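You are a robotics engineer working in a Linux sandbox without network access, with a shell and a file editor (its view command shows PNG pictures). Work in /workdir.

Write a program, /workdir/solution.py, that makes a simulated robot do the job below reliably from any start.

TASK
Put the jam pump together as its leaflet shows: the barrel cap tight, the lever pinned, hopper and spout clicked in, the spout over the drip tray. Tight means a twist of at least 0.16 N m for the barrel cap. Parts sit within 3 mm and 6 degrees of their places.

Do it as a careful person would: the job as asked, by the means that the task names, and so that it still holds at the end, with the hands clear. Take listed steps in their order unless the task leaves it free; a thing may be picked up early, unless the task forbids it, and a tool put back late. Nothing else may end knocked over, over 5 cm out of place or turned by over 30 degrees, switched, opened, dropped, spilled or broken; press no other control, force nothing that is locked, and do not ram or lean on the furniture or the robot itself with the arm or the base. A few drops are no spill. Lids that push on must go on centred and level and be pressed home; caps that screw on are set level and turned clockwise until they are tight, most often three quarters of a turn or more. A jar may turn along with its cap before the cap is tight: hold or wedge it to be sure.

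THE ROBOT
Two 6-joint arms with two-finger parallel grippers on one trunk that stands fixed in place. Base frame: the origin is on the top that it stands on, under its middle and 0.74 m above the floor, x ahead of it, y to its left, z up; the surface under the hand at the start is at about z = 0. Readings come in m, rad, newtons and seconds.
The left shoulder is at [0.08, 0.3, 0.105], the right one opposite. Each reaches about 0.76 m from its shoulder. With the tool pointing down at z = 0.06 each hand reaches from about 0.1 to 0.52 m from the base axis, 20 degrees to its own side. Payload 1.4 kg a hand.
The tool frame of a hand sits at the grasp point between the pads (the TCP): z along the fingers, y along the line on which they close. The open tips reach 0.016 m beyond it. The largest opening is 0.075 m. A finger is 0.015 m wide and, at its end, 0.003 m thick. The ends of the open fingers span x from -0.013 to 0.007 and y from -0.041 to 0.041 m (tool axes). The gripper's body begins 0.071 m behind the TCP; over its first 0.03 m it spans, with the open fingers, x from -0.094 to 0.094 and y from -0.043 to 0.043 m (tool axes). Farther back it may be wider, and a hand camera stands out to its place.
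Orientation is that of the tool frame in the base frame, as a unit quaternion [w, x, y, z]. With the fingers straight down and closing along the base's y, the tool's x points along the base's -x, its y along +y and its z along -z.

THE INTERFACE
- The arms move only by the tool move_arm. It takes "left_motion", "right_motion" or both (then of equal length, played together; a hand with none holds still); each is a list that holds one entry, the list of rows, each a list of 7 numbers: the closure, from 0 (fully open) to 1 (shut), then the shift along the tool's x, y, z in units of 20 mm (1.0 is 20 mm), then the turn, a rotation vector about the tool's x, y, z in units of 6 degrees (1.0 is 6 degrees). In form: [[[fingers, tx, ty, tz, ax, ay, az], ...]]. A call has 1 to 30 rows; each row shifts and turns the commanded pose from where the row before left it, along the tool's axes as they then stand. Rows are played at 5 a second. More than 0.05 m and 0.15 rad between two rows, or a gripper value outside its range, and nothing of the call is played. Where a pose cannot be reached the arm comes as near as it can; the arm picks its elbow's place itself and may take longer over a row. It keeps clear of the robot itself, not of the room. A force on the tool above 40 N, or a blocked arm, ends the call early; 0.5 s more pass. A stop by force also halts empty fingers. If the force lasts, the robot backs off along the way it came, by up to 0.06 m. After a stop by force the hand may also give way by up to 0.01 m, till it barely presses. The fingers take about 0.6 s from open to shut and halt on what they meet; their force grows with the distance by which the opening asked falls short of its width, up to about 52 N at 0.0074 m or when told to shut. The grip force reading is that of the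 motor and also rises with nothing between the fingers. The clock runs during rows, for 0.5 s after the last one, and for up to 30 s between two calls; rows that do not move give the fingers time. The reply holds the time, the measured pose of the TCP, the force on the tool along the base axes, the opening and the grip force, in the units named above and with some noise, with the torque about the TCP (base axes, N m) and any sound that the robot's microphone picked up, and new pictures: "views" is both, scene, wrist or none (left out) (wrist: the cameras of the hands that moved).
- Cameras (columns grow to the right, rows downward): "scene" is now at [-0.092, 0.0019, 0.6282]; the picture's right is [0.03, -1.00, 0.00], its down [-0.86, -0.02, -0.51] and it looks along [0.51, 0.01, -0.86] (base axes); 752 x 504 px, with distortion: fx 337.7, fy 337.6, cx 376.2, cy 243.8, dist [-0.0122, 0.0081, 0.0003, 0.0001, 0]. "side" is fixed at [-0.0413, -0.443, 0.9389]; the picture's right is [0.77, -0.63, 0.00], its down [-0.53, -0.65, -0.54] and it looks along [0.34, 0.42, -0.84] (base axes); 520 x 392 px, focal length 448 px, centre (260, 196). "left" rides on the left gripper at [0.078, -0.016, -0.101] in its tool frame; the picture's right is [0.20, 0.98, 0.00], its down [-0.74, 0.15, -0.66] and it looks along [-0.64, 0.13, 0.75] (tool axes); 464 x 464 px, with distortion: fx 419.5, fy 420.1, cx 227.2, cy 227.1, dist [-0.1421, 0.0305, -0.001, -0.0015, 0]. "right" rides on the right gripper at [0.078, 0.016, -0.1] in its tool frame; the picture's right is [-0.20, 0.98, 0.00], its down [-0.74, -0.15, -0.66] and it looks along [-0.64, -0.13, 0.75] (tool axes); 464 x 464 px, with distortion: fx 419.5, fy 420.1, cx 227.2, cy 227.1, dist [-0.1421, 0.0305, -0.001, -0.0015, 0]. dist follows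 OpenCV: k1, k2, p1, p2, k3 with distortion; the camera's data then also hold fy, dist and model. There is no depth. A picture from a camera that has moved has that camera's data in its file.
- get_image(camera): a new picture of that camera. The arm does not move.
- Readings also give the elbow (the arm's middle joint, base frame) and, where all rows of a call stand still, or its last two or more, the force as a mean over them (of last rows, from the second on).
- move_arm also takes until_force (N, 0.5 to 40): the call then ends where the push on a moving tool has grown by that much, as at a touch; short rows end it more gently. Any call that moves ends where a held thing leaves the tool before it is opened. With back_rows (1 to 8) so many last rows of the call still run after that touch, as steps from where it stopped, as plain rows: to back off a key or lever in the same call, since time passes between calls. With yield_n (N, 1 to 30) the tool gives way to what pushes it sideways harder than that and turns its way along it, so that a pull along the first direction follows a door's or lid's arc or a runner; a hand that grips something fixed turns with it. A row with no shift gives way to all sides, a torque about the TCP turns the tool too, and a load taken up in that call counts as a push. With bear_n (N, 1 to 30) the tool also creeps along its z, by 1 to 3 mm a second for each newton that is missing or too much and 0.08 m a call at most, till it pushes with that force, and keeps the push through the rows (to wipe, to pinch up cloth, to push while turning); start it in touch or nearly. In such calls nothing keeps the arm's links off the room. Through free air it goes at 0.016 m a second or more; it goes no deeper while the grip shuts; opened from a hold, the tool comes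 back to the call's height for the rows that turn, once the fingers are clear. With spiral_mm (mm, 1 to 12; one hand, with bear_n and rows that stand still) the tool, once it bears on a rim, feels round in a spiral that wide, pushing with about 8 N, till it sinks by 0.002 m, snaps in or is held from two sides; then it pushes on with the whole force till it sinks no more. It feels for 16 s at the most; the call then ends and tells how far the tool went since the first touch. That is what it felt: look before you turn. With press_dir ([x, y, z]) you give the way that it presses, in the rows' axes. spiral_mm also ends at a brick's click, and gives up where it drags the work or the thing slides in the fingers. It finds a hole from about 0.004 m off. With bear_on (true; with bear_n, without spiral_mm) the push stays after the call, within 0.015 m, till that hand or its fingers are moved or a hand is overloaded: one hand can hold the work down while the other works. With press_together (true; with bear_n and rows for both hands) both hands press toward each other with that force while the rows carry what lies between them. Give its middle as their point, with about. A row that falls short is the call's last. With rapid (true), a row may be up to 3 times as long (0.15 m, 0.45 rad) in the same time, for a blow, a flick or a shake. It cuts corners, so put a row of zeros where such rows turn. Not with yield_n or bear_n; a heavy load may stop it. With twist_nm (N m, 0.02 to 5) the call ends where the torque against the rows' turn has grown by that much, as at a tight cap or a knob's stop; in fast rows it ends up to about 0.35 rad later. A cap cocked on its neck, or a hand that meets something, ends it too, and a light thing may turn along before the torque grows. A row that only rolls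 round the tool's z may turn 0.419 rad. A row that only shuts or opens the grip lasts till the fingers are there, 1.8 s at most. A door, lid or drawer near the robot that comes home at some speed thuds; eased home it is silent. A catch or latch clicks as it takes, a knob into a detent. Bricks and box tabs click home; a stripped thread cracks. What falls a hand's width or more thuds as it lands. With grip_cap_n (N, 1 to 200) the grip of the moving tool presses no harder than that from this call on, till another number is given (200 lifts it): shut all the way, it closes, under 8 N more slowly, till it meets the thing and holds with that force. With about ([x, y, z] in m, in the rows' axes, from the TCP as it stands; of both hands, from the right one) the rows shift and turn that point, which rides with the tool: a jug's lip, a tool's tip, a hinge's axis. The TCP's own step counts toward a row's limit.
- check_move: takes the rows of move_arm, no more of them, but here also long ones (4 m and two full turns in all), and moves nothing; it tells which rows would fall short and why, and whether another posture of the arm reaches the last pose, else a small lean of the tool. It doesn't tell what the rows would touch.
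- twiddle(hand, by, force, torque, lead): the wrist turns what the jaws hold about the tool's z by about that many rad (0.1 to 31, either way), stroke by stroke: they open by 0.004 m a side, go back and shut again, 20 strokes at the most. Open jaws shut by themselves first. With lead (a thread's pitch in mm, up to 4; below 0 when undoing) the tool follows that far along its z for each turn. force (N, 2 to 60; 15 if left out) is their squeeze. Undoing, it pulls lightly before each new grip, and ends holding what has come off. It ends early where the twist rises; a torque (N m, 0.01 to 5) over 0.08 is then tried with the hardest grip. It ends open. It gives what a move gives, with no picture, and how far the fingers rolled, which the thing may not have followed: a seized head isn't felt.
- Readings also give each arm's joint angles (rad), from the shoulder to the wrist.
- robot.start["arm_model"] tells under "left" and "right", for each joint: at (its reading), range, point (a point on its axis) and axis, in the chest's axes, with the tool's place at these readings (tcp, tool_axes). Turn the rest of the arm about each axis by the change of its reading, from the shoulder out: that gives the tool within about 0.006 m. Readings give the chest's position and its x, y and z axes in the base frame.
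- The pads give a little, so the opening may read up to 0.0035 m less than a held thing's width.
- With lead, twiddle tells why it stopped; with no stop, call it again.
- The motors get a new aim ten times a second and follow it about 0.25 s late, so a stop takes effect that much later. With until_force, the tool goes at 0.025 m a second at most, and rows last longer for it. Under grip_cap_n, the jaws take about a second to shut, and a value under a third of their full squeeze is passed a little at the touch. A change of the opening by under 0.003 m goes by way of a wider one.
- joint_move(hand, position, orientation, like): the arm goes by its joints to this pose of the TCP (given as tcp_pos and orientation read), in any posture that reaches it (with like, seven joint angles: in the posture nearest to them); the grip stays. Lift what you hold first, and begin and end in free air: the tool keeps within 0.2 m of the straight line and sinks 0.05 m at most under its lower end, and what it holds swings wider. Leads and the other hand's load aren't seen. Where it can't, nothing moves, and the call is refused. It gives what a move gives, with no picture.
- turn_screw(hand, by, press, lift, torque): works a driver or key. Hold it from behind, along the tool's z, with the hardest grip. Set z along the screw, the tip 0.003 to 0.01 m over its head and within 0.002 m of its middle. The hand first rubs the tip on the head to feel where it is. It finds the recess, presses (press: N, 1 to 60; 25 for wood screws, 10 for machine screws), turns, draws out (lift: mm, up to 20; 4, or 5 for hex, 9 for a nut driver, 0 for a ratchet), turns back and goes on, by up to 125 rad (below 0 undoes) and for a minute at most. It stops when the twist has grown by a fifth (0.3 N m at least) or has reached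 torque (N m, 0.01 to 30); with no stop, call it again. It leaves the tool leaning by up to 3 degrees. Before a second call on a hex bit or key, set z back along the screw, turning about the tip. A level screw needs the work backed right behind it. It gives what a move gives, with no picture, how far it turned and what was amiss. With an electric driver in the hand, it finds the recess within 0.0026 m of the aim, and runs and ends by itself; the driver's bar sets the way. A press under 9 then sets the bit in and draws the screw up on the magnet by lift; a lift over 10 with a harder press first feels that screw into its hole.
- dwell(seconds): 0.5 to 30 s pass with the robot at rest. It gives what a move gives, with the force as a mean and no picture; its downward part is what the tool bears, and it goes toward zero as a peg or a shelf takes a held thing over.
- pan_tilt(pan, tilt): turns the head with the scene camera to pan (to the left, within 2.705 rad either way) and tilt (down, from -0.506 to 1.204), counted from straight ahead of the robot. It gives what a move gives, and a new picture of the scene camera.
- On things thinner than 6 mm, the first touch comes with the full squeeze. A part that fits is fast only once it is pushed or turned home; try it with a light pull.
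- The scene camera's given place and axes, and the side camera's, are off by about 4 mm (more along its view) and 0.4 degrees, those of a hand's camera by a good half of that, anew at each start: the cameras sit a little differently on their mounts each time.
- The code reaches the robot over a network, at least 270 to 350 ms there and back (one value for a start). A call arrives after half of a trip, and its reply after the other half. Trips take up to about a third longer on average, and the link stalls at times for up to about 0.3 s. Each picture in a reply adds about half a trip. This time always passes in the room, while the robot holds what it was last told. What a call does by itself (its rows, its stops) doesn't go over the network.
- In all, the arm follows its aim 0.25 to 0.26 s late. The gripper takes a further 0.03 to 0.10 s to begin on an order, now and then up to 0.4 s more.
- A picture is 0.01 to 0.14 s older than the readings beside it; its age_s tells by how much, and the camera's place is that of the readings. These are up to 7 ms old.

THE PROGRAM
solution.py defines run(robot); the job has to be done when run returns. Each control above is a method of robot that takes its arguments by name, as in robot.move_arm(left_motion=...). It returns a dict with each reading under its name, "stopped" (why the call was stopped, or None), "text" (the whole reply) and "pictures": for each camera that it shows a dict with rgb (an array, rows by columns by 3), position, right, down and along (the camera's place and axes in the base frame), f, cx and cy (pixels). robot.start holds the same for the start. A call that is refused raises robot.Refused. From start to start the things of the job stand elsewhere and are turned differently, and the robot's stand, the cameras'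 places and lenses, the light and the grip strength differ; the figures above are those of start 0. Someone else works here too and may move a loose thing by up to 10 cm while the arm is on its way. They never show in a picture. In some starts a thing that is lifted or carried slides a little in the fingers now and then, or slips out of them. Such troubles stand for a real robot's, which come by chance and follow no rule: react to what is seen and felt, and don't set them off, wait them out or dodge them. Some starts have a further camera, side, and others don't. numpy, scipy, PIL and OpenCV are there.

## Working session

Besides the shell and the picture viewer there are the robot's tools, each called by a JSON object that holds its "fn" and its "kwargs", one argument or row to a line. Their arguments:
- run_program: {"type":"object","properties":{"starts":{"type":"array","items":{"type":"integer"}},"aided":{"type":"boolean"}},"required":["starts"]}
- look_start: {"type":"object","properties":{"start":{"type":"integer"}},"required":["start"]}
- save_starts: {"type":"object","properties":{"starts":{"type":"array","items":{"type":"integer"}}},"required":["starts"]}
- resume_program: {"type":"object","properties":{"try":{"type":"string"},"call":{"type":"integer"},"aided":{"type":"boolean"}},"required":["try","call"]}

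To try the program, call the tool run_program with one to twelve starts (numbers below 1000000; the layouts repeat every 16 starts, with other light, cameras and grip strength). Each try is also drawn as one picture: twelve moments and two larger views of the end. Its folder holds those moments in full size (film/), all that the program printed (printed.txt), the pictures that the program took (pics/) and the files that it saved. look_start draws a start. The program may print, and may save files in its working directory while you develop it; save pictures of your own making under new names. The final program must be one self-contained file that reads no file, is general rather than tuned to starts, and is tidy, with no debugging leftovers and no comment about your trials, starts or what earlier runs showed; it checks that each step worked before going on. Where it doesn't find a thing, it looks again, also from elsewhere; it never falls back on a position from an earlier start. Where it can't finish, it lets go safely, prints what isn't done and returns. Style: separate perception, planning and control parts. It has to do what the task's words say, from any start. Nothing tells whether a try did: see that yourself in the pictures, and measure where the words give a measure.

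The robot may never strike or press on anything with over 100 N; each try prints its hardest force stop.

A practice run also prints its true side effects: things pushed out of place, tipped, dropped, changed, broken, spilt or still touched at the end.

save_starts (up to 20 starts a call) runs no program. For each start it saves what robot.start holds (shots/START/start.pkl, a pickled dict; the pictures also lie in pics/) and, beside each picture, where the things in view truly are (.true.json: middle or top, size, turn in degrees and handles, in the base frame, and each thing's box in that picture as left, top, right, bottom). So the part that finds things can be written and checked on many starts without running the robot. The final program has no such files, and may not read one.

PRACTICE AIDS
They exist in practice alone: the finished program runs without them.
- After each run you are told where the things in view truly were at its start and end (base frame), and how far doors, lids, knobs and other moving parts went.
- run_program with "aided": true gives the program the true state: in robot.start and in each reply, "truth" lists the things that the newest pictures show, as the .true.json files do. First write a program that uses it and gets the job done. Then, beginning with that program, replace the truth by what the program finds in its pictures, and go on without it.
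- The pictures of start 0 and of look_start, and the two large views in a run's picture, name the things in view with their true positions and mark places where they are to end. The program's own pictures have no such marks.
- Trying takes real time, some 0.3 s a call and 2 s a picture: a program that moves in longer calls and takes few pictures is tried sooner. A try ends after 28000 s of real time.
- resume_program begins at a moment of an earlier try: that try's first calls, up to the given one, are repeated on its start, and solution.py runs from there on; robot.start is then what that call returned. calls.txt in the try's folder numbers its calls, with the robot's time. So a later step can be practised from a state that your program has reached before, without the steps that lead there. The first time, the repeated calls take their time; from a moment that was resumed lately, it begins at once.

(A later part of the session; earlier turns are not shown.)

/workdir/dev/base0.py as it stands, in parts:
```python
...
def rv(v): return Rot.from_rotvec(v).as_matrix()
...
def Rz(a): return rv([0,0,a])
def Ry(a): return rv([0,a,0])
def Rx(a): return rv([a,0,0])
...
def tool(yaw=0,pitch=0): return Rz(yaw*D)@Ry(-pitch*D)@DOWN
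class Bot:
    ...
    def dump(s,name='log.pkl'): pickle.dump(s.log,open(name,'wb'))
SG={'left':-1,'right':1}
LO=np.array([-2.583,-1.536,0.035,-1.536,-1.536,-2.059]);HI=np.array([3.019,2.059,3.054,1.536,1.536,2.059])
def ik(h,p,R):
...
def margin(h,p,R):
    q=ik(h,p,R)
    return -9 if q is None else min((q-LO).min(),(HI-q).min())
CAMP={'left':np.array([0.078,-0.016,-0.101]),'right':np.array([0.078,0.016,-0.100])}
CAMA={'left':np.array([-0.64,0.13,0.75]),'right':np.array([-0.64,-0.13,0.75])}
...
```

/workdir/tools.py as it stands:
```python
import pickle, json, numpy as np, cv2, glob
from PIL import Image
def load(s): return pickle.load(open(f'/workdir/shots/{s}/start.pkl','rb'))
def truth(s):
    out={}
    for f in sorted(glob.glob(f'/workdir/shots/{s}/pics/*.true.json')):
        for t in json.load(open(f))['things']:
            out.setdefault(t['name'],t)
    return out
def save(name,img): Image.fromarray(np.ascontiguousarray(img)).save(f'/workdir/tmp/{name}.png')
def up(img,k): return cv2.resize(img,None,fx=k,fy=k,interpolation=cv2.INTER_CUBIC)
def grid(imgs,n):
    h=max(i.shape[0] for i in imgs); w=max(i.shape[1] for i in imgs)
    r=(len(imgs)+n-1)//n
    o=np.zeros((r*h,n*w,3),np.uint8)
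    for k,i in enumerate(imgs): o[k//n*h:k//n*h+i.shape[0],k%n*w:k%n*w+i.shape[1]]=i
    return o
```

{"fn": "run_program", "kwargs": {
  "starts": [0]
}}

```text
start 0: the program ran to its end; ended at 32 s after 18 calls; force stops 0; side effects: none; picture: runs/004_start0/film.png
truly, at the start (base frame, m): jam pump base middle [0.371, 0.003, 0.083], turned -85.0 degrees; drip tray middle [0.195, 0.117, 0.009], turned -170.0 degrees; valve ball middle [0.475, 0.181, 0.008], turned -167.0 degrees; valve cage middle [0.21, 0.344, 0.015], turned 125.0 degrees; pump piston middle [0.183, 0.005, 0.04], turned -113.0 degrees; pump lever middle [0.462, -0.309, 0.009], turned 100.0 degrees; hinge pin middle [0.274, -0.15, 0.01], turned -84.0 degrees; hopper lid middle [0.386, 0.327, 0.017], turned -109.0 degrees; barrel cap middle [0.253, -0.271, 0.009], turned 104.0 degrees; filling spout middle [0.123, 0.206, 0.021], turned -39.0 degrees; jam hopper middle [0.348, 0.186, 0.052], turned -81.0 degrees; sliding lid middle [0.364, 0.446, 0.014], turned -90.0 degrees; sliding lid middle [0.264, 0.446, 0.014], turned -90.0 degrees; sliding lid middle [0.364, 0.542, 0.014], turned -90.0 degrees; sliding lid middle [0.264, 0.542, 0.014], turned -90.0 degrees; leaflet middle [0.629, 0.02, 0.133], turned -90.0 degrees
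truly, at the end (base frame, m): jam pump base middle [0.371, 0.003, 0.083], turned -85.0 degrees; drip tray middle [0.195, 0.117, 0.009], turned -170.0 degrees; valve ball middle [0.475, 0.181, 0.008], turned -167.0 degrees; valve cage middle [0.21, 0.344, 0.015], turned 125.0 degrees; pump piston middle [0.183, 0.005, 0.04], turned -113.0 degrees; pump lever middle [0.462, -0.309, 0.009], turned 100.0 degrees; hinge pin middle [0.274, -0.15, 0.01], turned -84.0 degrees; hopper lid middle [0.386, 0.327, 0.017], turned -109.0 degrees; barrel cap middle [0.253, -0.271, 0.009], turned 104.0 degrees; filling spout middle [0.123, 0.206, 0.021], turned -39.0 degrees; jam hopper middle [0.348, 0.186, 0.052], turned -81.0 degrees; sliding lid middle [0.364, 0.446, 0.014], turned -90.0 degrees; sliding lid middle [0.264, 0.446, 0.014], turned -90.0 degrees; sliding lid middle [0.364, 0.542, 0.014], turned -90.0 degrees; sliding lid middle [0.264, 0.542, 0.014], turned -90.0 degrees; leaflet middle [0.629, 0.02, 0.133], turned -90.0 degrees
 0.0, 1.395, 0.571, 1.613, 0.035]
left t 7.9 cmd [0.5526 0.1036 0.1933] err [-1.6 -0.7  2.7] rot [ 0.  -0.1 -0. ] F [-3.8, 1.8, -2.3] w 0.075 q [0.421, 0.414, 0.0, 1.246, 0.618, 1.733, 0.136]
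left t 9.4 cmd [0.5526 0.0336 0.1933] err [-1.2 -2.   0.1] rot [ 0.  -0.1 -0. ] F [0.2, 1.2, -0.6] w 0.075 q [0.56, 0.581, 0.0, 1.0, 0.717, 1.838, 0.23]
left t 10.8 cmd [0.5264 0.0337 0.19  ] err [1.8 2.  0.7] rot [ 0.1 -0.1  0.2] F [-4.2, 2.6, -2.9] w 0.075 q [0.562, 0.7, 0.0, 0.716, 1.059, 1.798, 0.276]
left t 12.7 cmd [0.5264 0.1037 0.1331] err [ 0.1 -1.2 -2.5] rot [0.1 0.1 0.3] F [4.2, -2.6, 0.9] w 0.075 q [0.433, 0.457, 0.0, 1.346, 0.656, 1.717, 0.176]
left t 14.1 cmd [0.5264 0.1737 0.1331] err [ 0.4 -0.8 -3.4] rot [0.1 0.3 0.3] F [-0.9, -0.1, -0.6] w 0.075 q [0.278, 0.358, 0.0, 1.492, 0.602, 1.618, 0.056]
left t 16.1 cmd [0.47 0.1  0.24] err [-1.4  1.3 -1. ] rot [-0.1  0.2 -0.1] F [-3.0, 3.0, -2.9] w 0.075 q [0.534, 0.377, 0.0, 1.009, 1.133, 1.901, 0.424]
left t 18.2 cmd [0.42 0.3  0.24] err [0.4 2.1 1.1] rot [ 0.1 -0.3  0.4] F [2.0, 0.0, 2.5] w 0.075 q [-0.003, 0.105, 0.0, 1.285, 1.227, 1.576, 0.002]
right t 20.5 cmd [ 0.5519 -0.1438  0.194 ] err [ 1.6 -0.7 -0.4] rot [0.2 0.4 0. ] F [0.8, 0.0, 0.9] w 0.075 q [0.326, 0.36, 0.0, 1.328, 0.59, 1.658, 0.079]
right t 22.0 cmd [ 0.5519 -0.0838  0.194 ] err [-0.1  0.4  0.8] rot [ 0.2 -0.1  0.1] F [-4.0, -2.4, -1.5] w 0.075 q [0.459, 0.452, 0.0, 1.194, 0.635, 1.758, 0.164]
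right t 23.5 cmd [ 0.5519 -0.0238  0.194 ] err [-1.3 -2.   0.9] rot [ 0.2 -0.1  0.1] F [-4.0, -1.9, -2.4] w 0.075 q [0.571, 0.593, 0.0, 0.976, 0.73, 1.841, 0.239]
right t 25.0 cmd [ 0.5258 -0.0238  0.19  ] err [-0.1 -3.1  1.9] rot [ 0.  -0.2  0.1] F [3.8, 1.1, 1.2] w 0.075 q [0.579, 0.721, 0.0, 0.674, 1.08, 1.805, 0.288]
right t 26.5 cmd [ 0.5258 -0.0838  0.19  ] err [ 0.9 -0.4 -0.4] rot [ 0.2 -0.2 -0.1] F [3.5, 2.2, 2.5] w 0.075 q [0.469, 0.529, 0.0, 1.005, 0.923, 1.737, 0.202]
right t 28.0 cmd [ 0.5258 -0.1438  0.19  ] err [ 1.1 -1.5 -1.8] rot [-0.   0.1 -0.3] F [0.5, 0.3, 0.5] w 0.075 q [0.34, 0.412, 0.0, 1.183, 0.853, 1.658, 0.105]
skip right [ 0.504 -0.143  0.19 ] -9
skip right [ 0.504 -0.083  0.19 ] -9
skip right [ 0.504 -0.023  0.19 ] -9
right t 29.7 cmd [ 0.47 -0.1   0.24] err [-0.9 -0.4 -0.3] rot [ 0.3 -0.2  0.2] F [-1.9, -0.5, -2.1] w 0.075 q [0.534, 0.372, 0.0, 1.016, 1.121, 1.899, 0.422]
right t 31.9 cmd [ 0.42 -0.3   0.24] err [ 3.5  0.1 -1.1] rot [-0.2 -0.3 -0.4] F [2.3, 0.3, 0.9] w 0.075 q [0.003, 0.112, 0.0, 1.285, 1.216, 1.58, 0.007]
```

```bash
cd /workdir; python3 -c "
from tools import *
import glob
f=sorted(glob.glob('runs/004_start0/pics/0*_left.png'))[1:]
g=sorted(glob.glob('runs/004_start0/pics/0*_right.png'))[1:]
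print(f,g)
L=lambda x: np.clip(np.array(Image.open(x))[::-1,::-1,:3]*1.3,0,255).astype(np.uint8)
save('a',grid([up(L(x)[100:],1.35) for x in f[:3]+g[2::-1]],3))
save('b',grid([up(L(x)[100:],1.35) for x in f[5:2:-1]+g[3:6]],3))
"
```

```text
['runs/004_start0/pics/003_left.png', 'runs/004_start0/pics/005_left.png', 'runs/004_start0/pics/006_left.png', 'runs/004_start0/pics/007_left.png', 'runs/004_start0/pics/008_left.png', 'runs/004_start0/pics/010_left.png'] ['runs/004_start0/pics/014_right.png', 'runs/004_start0/pics/015_right.png', 'runs/004_start0/pics/016_right.png', 'runs/004_start0/pics/018_right.png', 'runs/004_start0/pics/019_right.png', 'runs/004_start0/pics/020_right.png']
```

View /workdir/tmp/a.png

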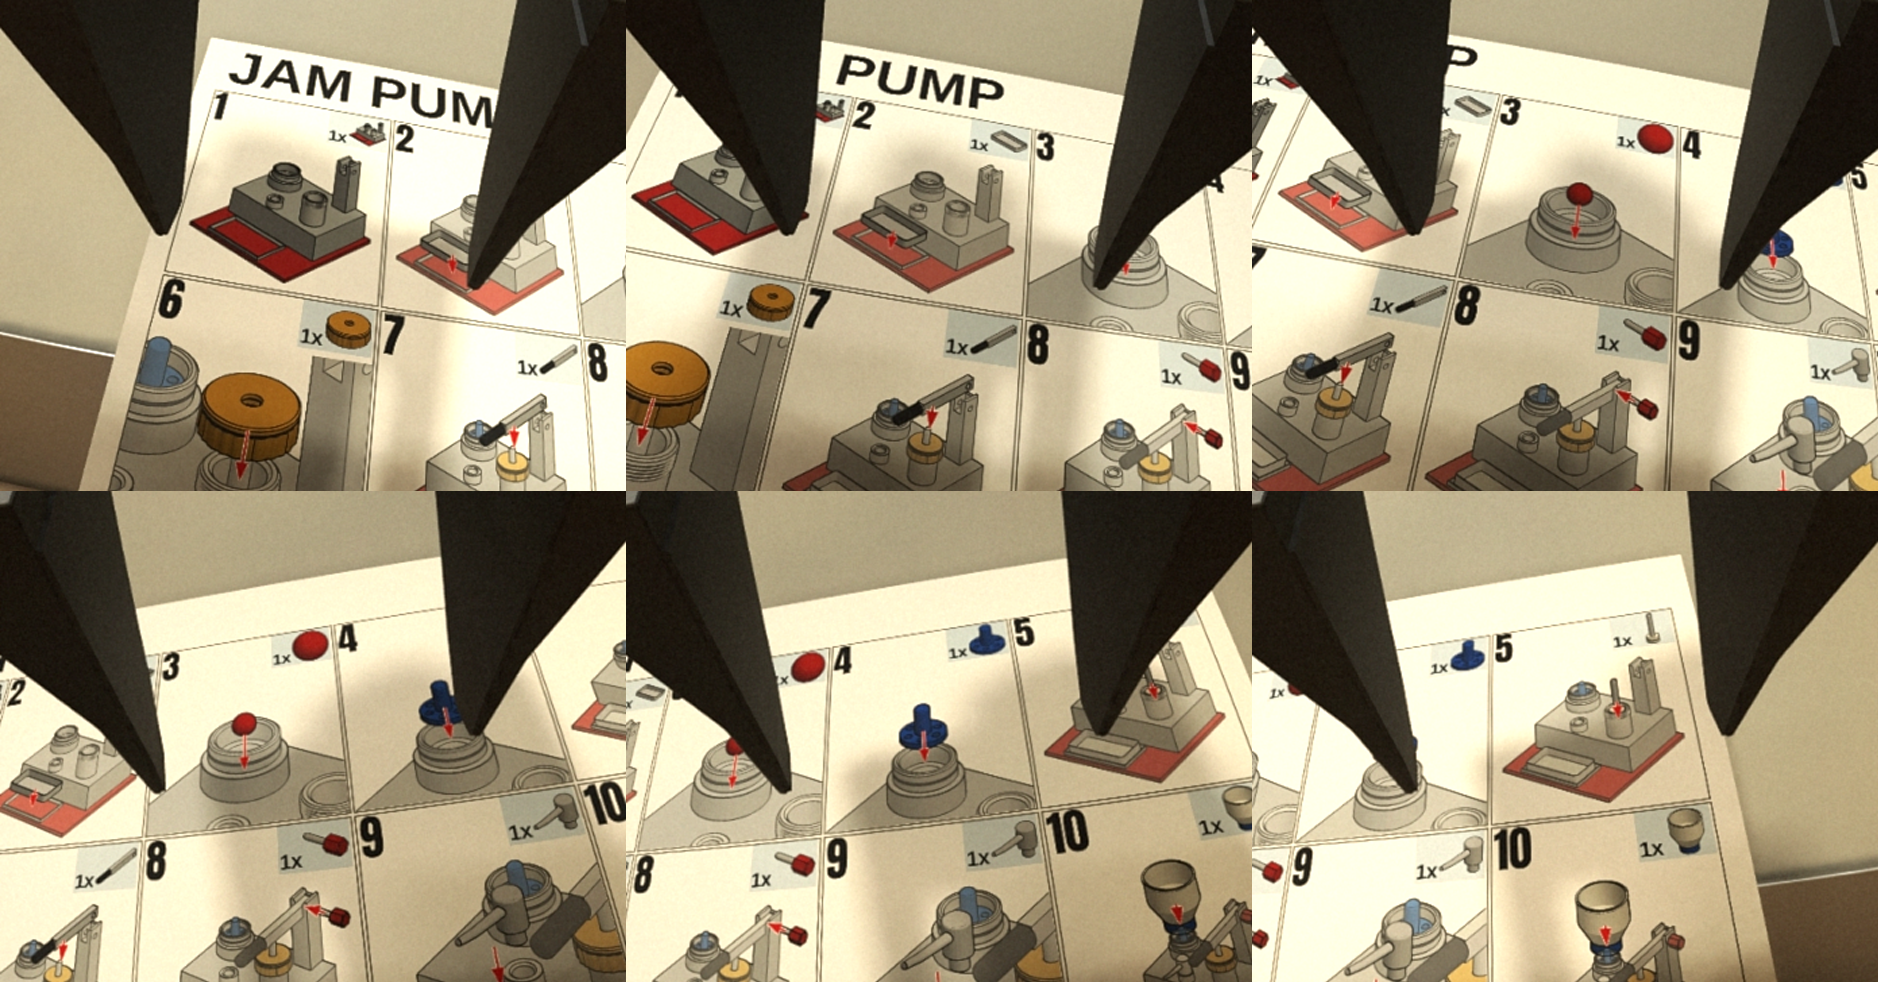

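View /workdir/tmp/b.png

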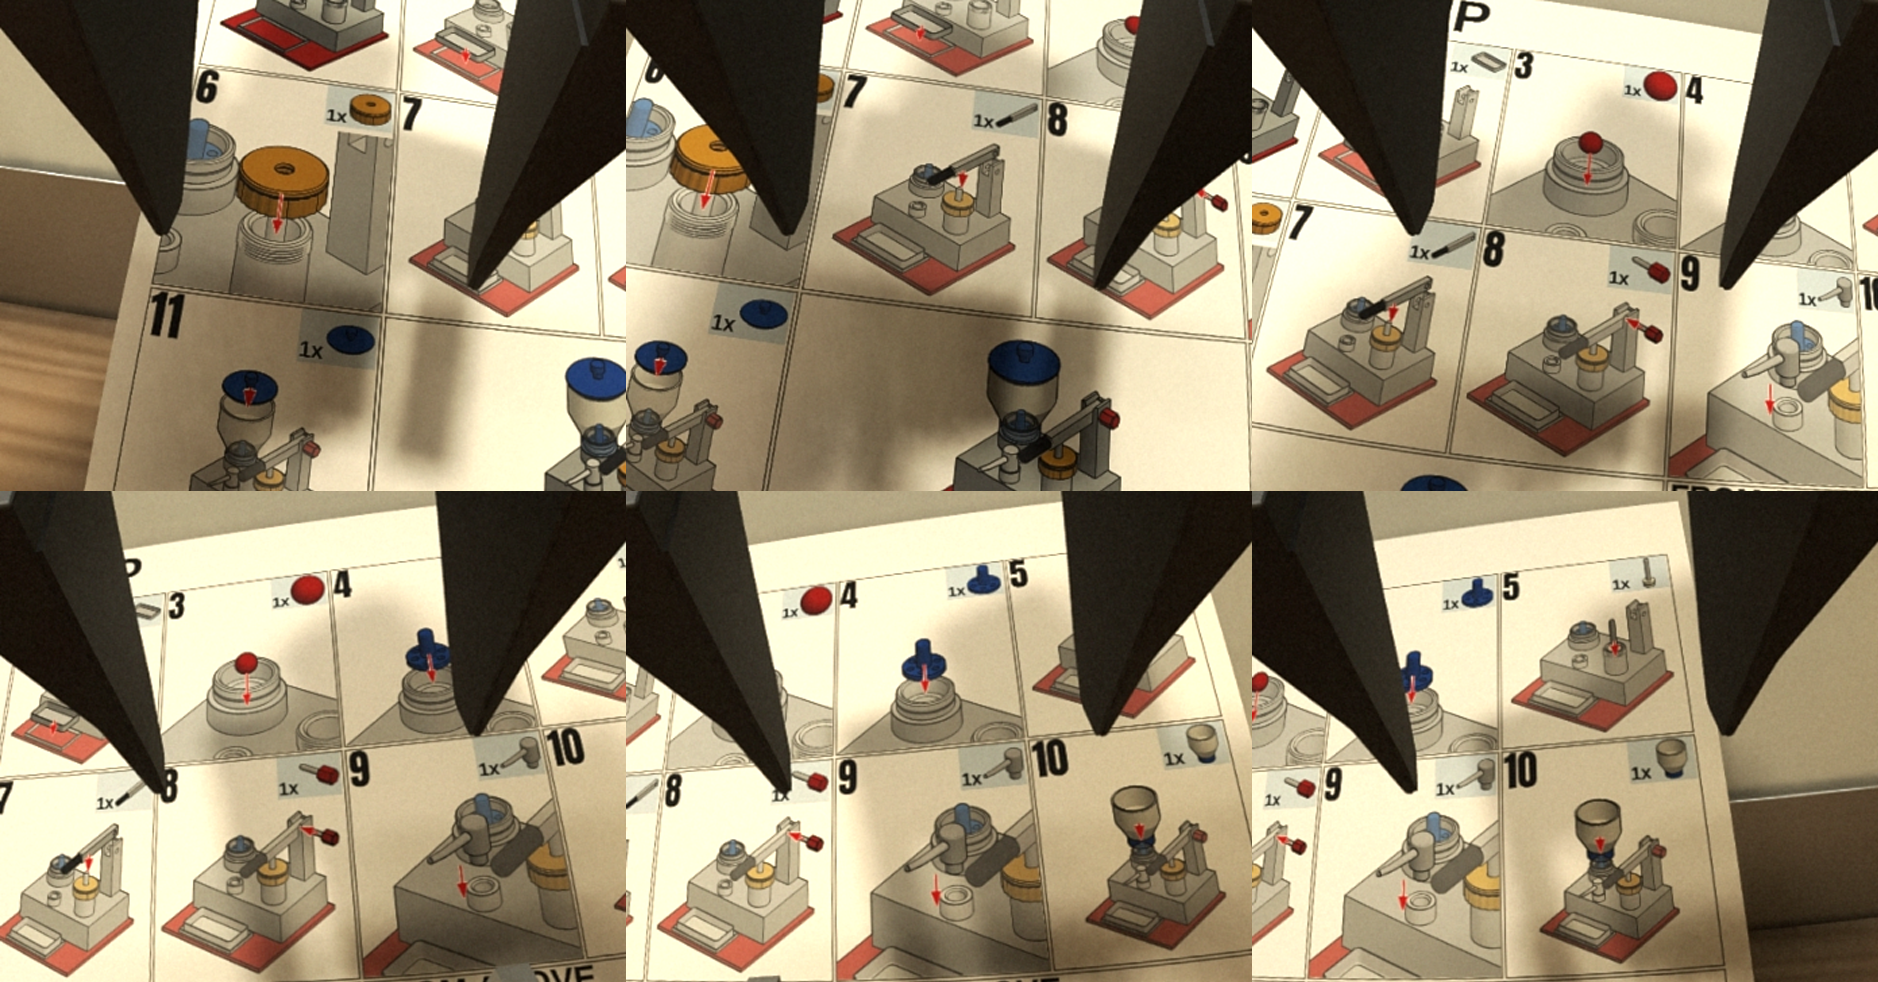

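```bash
cd /workdir
cat >> dev/base0.py <<'E'
def fk(h,q):
    s=SG[h]; a=s*q[0]; th=q[1]+q[2]+q[3]; L2,off=np.hypot(.06,.245),np.arctan2(.06,.245)
    r=0.02+0.264*np.sin(q[1])+L2*np.sin(q[1]+q[2]-off)+0.074*np.sin(th)
    z=0.105+0.264*np.cos(q[1])+L2*np.cos(q[1]+q[2]-off)+0.074*np.cos(th)
    R=Rz(a)@Ry(th)@Rx(s*q[4])@Rz(s*q[5])
    return np.array([0.06+r*np.cos(a),-s*0.3+r*np.sin(a),z])+R@np.array([0.044,0,0.1663]),R
def jpath(h,a,b_):
    qa,qb=ik(h,*a),ik(h,*b_); n=int(np.abs(qa-qb).max()/0.1)+2
    return [fk(h,qa+(qb-qa)*t) for t in np.linspace(0,1,n)[1:]]
def play(b,h,poses,views='none',grip=None):
    rows=[]
    for p,R in poses:
        rows+=b.rows(h,p,R,grip,step=0.045,ang=0.145); b.cmd[h]=(p,R)
    if grip is not None: b.grip[h]=grip
    for i in range(0,len(rows),30):
        b.last=b.r.move_arm(**{h+'_motion':[rows[i:i+30]]},views=views if i+30>=len(rows) else 'none')
        if b.last['stopped']: print('STOP',b.last['stopped'])
    b.log.append(b.last)
GP=np.array([[x,y,z] for x,y,z in [(0,.04,.016),(0,-.04,.016),(0,0,0),(-.02,.043,-.04),(-.02,-.043,-.04)]+[(x,y,z) for x in(-.094,-.05,0,.05,.1) for y in(-.045,0,.045) for z in(-.071,-.12)]])
def clear(p,R,things):
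    P=p+GP@R.T; d=P[:,2].min()
    for t in things:
        c=np.array(t['centre']);s=np.array(t['size'])/2
        if t['tilt']: s=np.array([.03,.03,.01])
        L=(P-c)@Rz(t['yaw']*D)
        if t['name']=='leaflet': d=min(d,(0.535+0.37*P[:,2]-P[:,0]).min()); continue
        if t['name']=='jam pump base':
            for c2,s2 in (((0,0.035,-0.035),(.098,.065,.05)),((0.06,0.055,0),(.02,.02,.083)),((0,0,-0.075),(.1,.1,.008))):
                d=min(d,np.linalg.norm(np.maximum(np.abs(L-c2)-s2,0),axis=1).min())
            continue
        d=min(d,np.linalg.norm(np.maximum(np.abs(L)-s,0),axis=1).min())
    return d
def viewpose(h,target,az,el,dist,things):
    v=np.array([np.cos(az*D)*np.cos(el*D),np.sin(az*D)*np.cos(el*D),-np.sin(el*D)])
    a=CAMA[h]/np.linalg.norm(CAMA[h]); ax=np.cross(a,v); R0=rv(ax/np.linalg.norm(ax)*np.arccos(a@v))
    best=None
    for roll in np.arange(0,360,5):
        R=rv(v*roll*D)@R0@Ry(-10*D)
        p=np.array(target)-v*dist-R@CAMP[h]
        m=margin(h,p,R)
        if m<0.06: continue
        c=clear(p,R,things)
        if c<0.022: continue
        sc=min(m,0.4)+min(c,0.05)*10-R[2,2]*0.3
        if best is None or sc>best[0]: best=(sc,p,R)
    return best and best[1:]
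def travel(b,h,goal,things,views='none'):
    a=b.cmd[h]
    def ok(path): return all(clear(p,R,things)>0.02 for p,R in path)
    rng=np.random.default_rng(0)
    path=jpath(h,a,goal)
    if not ok(path):
        qa,qb=ik(h,*a),ik(h,*goal)
        for k in range(600):
            s=0.2+k/500
            m1=np.clip(qa+(qb-qa)*.2+rng.normal(size=6)*s*[.3,1,1,1,.3,.3],LO+.1,HI-.1); m2=np.clip(qb+(m1-qa)*.8,LO+.1,HI-.1)
            A,B=fk(h,m1),fk(h,m2)
            if ik(h,*A) is None or ik(h,*B) is None or abs(ik(h,*A)-m1).max()>.01 or abs(ik(h,*B)-m2).max()>.01: continue
            path=jpath(h,a,A)+jpath(h,A,B)+jpath(h,B,goal)
            if ok(path): break
        else: print('nopath'); return False
    play(b,h,path,views); return True
E
cat dev/base0.py - > solution.py <<'E'
def run(robot):
    b=Bot(robot); T=robot.start['truth']; N={t['name']:np.array(t['centre']) for t in T}
    c=N['jam pump base']; shots=[]
    neck=c+[0.035,0.055,-0.005]; post=c+[0.06,-0.05,0.06]; bar=c+[0.0,-0.06,0.0]; 
    V={'left':[('base',c*[1,1,0.6],-60,55,0.3),('base',c*[1,1,0.6],-20,35,0.28),('base',c*[1,1,0.6],-90,25,0.28),('base',c*[1,1,0.6],-40,85,0.3),
      ('neck',neck,-40,85,0.16),('neck',neck,-40,55,0.16),('neck',neck,-20,15,0.17),('post',post,-85,5,0.19),('sock',c+[-0.02,0,-0.02],-40,80,0.16),('frame',c+[-0.07,0.01,-0.08],-40,75,0.18),
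      ('tray',N['drip tray'],-60,85,0.17),('tray',N['drip tray'],-80,35,0.18),('hopper',N['jam hopper'],-30,85,0.24),('hopper',N['jam hopper'],-10,25,0.24),('hopper',N['jam hopper'],-70,25,0.24),
      ('lid',N['hopper lid'],0,85,0.2),('lid',N['hopper lid'],0,22,0.2),('cage',N['valve cage'],20,85,0.15),('cage',N['valve cage'],20,35,0.17),('spout',N['filling spout'],-60,85,0.16),('spout',N['filling spout'],-45,40,0.17),('holder',[0.29,0.2,0],-30,70,0.18)],
     'right':[('base',c*[1,1,0.6],60,55,0.3),('base',c*[1,1,0.6],20,35,0.28),('base',c*[1,1,0.6],90,25,0.28),('base',c*[1,1,0.6],40,85,0.3),
      ('post',post,90,5,0.17),('post',post,70,35,0.16),('post',post,10,10,0.17),('post',post,20,60,0.16),('barrel',bar,40,85,0.17),('barrel',bar,60,15,0.17),
      ('pin',N['hinge pin'],30,85,0.15),('pin',N['hinge pin'],10,35,0.16),('pin',N['hinge pin'],90,35,0.16),('piston',N['pump piston'],70,85,0.18),('piston',N['pump piston'],70,25,0.18),
      ('cap',N['barrel cap'],10,85,0.15),('cap',N['barrel cap'],10,30,0.17),('lever',N['pump lever'],0,85,0.24),('lever',N['pump lever']+[-.05,0,0],-70,35,0.18),('lever',N['pump lever'],70,35,0.24)]}
    for h in V:
        for n,t,az,el,d in V[h]:
            for de,dd in ((0,0),(8,0),(0,.03),(8,.03),(15,.03),(-10,0),(-20,0)):
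                g=viewpose(h,t,az,el+de,d+dd,T)
                if g: break
            if not g: print('no view',h,n,az,el); continue
            if travel(b,h,g,T,'wrist'): shots.append((n,h,b.last))
        travel(b,h,(np.array([0.35,-SG[h]*0.3,0.25]),tool(0,40)),T)
    for roll in (0,90,-90):
        travel(b,'right',(np.array([0.38,-0.05,0.3]),tool(60,80)@Rz(roll*D)),T)
        if roll==0:
            g=viewpose('left',[0.34,-0.11,0.3],-30-60,20,0.33,T)
            g=(np.array([0.30,0.15,0.35]),tool(-50,50)); travel(b,'left',g,T)
        shots.append(('grip','left',robot.get_image(camera='left'))); shots.append(('grip','scene',robot.get_image(camera='scene')))
    pickle.dump(shots,open('shots.pkl','wb'))
E
```

```text
(no output)
```

{"fn": "run_program", "kwargs": {
  "starts": [0],
  "aided": true
}}

```text
start 0: the program ran to its end; ended at 241 s after 60 calls; force stops 1, the hardest at 40 N; side effects: none; picture: runs/005_start0/film.png
truly, at the start (base frame, m): jam pump base middle [0.371, 0.003, 0.083], turned -85.0 degrees; drip tray middle [0.195, 0.117, 0.009], turned -170.0 degrees; valve ball middle [0.475, 0.181, 0.008], turned -167.0 degrees; valve cage middle [0.21, 0.344, 0.015], turned 125.0 degrees; pump piston middle [0.183, 0.005, 0.04], turned -113.0 degrees; pump lever middle [0.462, -0.309, 0.009], turned 100.0 degrees; hinge pin middle [0.274, -0.15, 0.01], turned -84.0 degrees; hopper lid middle [0.386, 0.327, 0.017], turned -109.0 degrees; barrel cap middle [0.253, -0.271, 0.009], turned 104.0 degrees; filling spout middle [0.123, 0.206, 0.021], turned -39.0 degrees; jam hopper middle [0.348, 0.186, 0.052], turned -81.0 degrees; sliding lid middle [0.364, 0.446, 0.014], turned -90.0 degrees; sliding lid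 middle [0.264, 0.446, 0.014], turned -90.0 degrees; sliding lid middle [0.364, 0.542, 0.014], turned -90.0 degrees; sliding lid middle [0.264, 0.542, 0.014], turned -90.0 degrees; leaflet middle [0.629, 0.02, 0.133], turned -90.0 degrees
truly, at the end (base frame, m): jam pump base middle [0.371, 0.003, 0.083], turned -85.0 degrees; drip tray middle [0.195, 0.117, 0.009], turned -170.0 degrees; valve ball middle [0.475, 0.181, 0.008], turned -167.0 degrees; valve cage middle [0.21, 0.344, 0.015], turned 125.0 degrees; pump piston middle [0.183, 0.005, 0.04], turned -113.0 degrees; pump lever middle [0.462, -0.309, 0.009], turned 100.0 degrees; hinge pin middle [0.274, -0.15, 0.01], turned -84.0 degrees; hopper lid middle [0.386, 0.327, 0.017], turned -109.0 degrees; barrel cap middle [0.253, -0.271, 0.009], turned 104.0 degrees; filling spout middle [0.123, 0.206, 0.021], turned -39.0 degrees; jam hopper middle [0.348, 0.186, 0.052], turned -81.0 degrees; sliding lid middle [0.264, 0.446, 0.014], turned -90.0 degrees; sliding lid middle [0.364, 0.446, 0.014], turned -90.0 degrees; sliding lid middle [0.264, 0.542, 0.014], turned -90.0 degrees; sliding lid middle [0.364, 0.542, 0.014], turned -90.0 degrees; frozen cocoa dough roll middle [0.245, 0.665, 0.024], turned 50.0 degrees
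no view left neck -40 55
no view left neck -20 15
no view left sock -40 80
STOP stopped in row 6 (right hand): the force on the tool passed its limit at 40 N (the readings are from after the stop); the commanded pose is now the measured one
```

```bash
cd /workdir; cat >> tools.py <<'E'
def gam(img,g=0.7): return (255*(img/255.)**g).astype(np.uint8)
def label(img,t):
    img=np.ascontiguousarray(img).copy(); cv2.putText(img,str(t),(4,18),0,0.55,(0,255,255),2); return img
E
python3 -c "
from tools import *
S=pickle.load(open('runs/005_start0/shots.pkl','rb'))
ims=[]
for i,(n,h,r) in enumerate(S):
    if h not in r['pictures']: print(i,n,h,'none'); continue
    im=r['pictures'][h]['rgb']
    ims.append(label(gam(im[::-1,::-1]) if h!='scene' else im[:464,150:614],f'{i} {n}'))
    if r['stopped']: print(i,n,r['stopped'],r[h+'_tcp_pos'])
print(len(S))
for k in range(4): save('s%d'%k,grid(ims[12*k:12*k+12],4))
"
```

```text
37 lever stopped in row 6 (right hand): the force on the tool passed its limit at 40 N (the readings are from after the stop); the commanded pose is now the measured one [0.2431, -0.3067, 0.0284]
45
```

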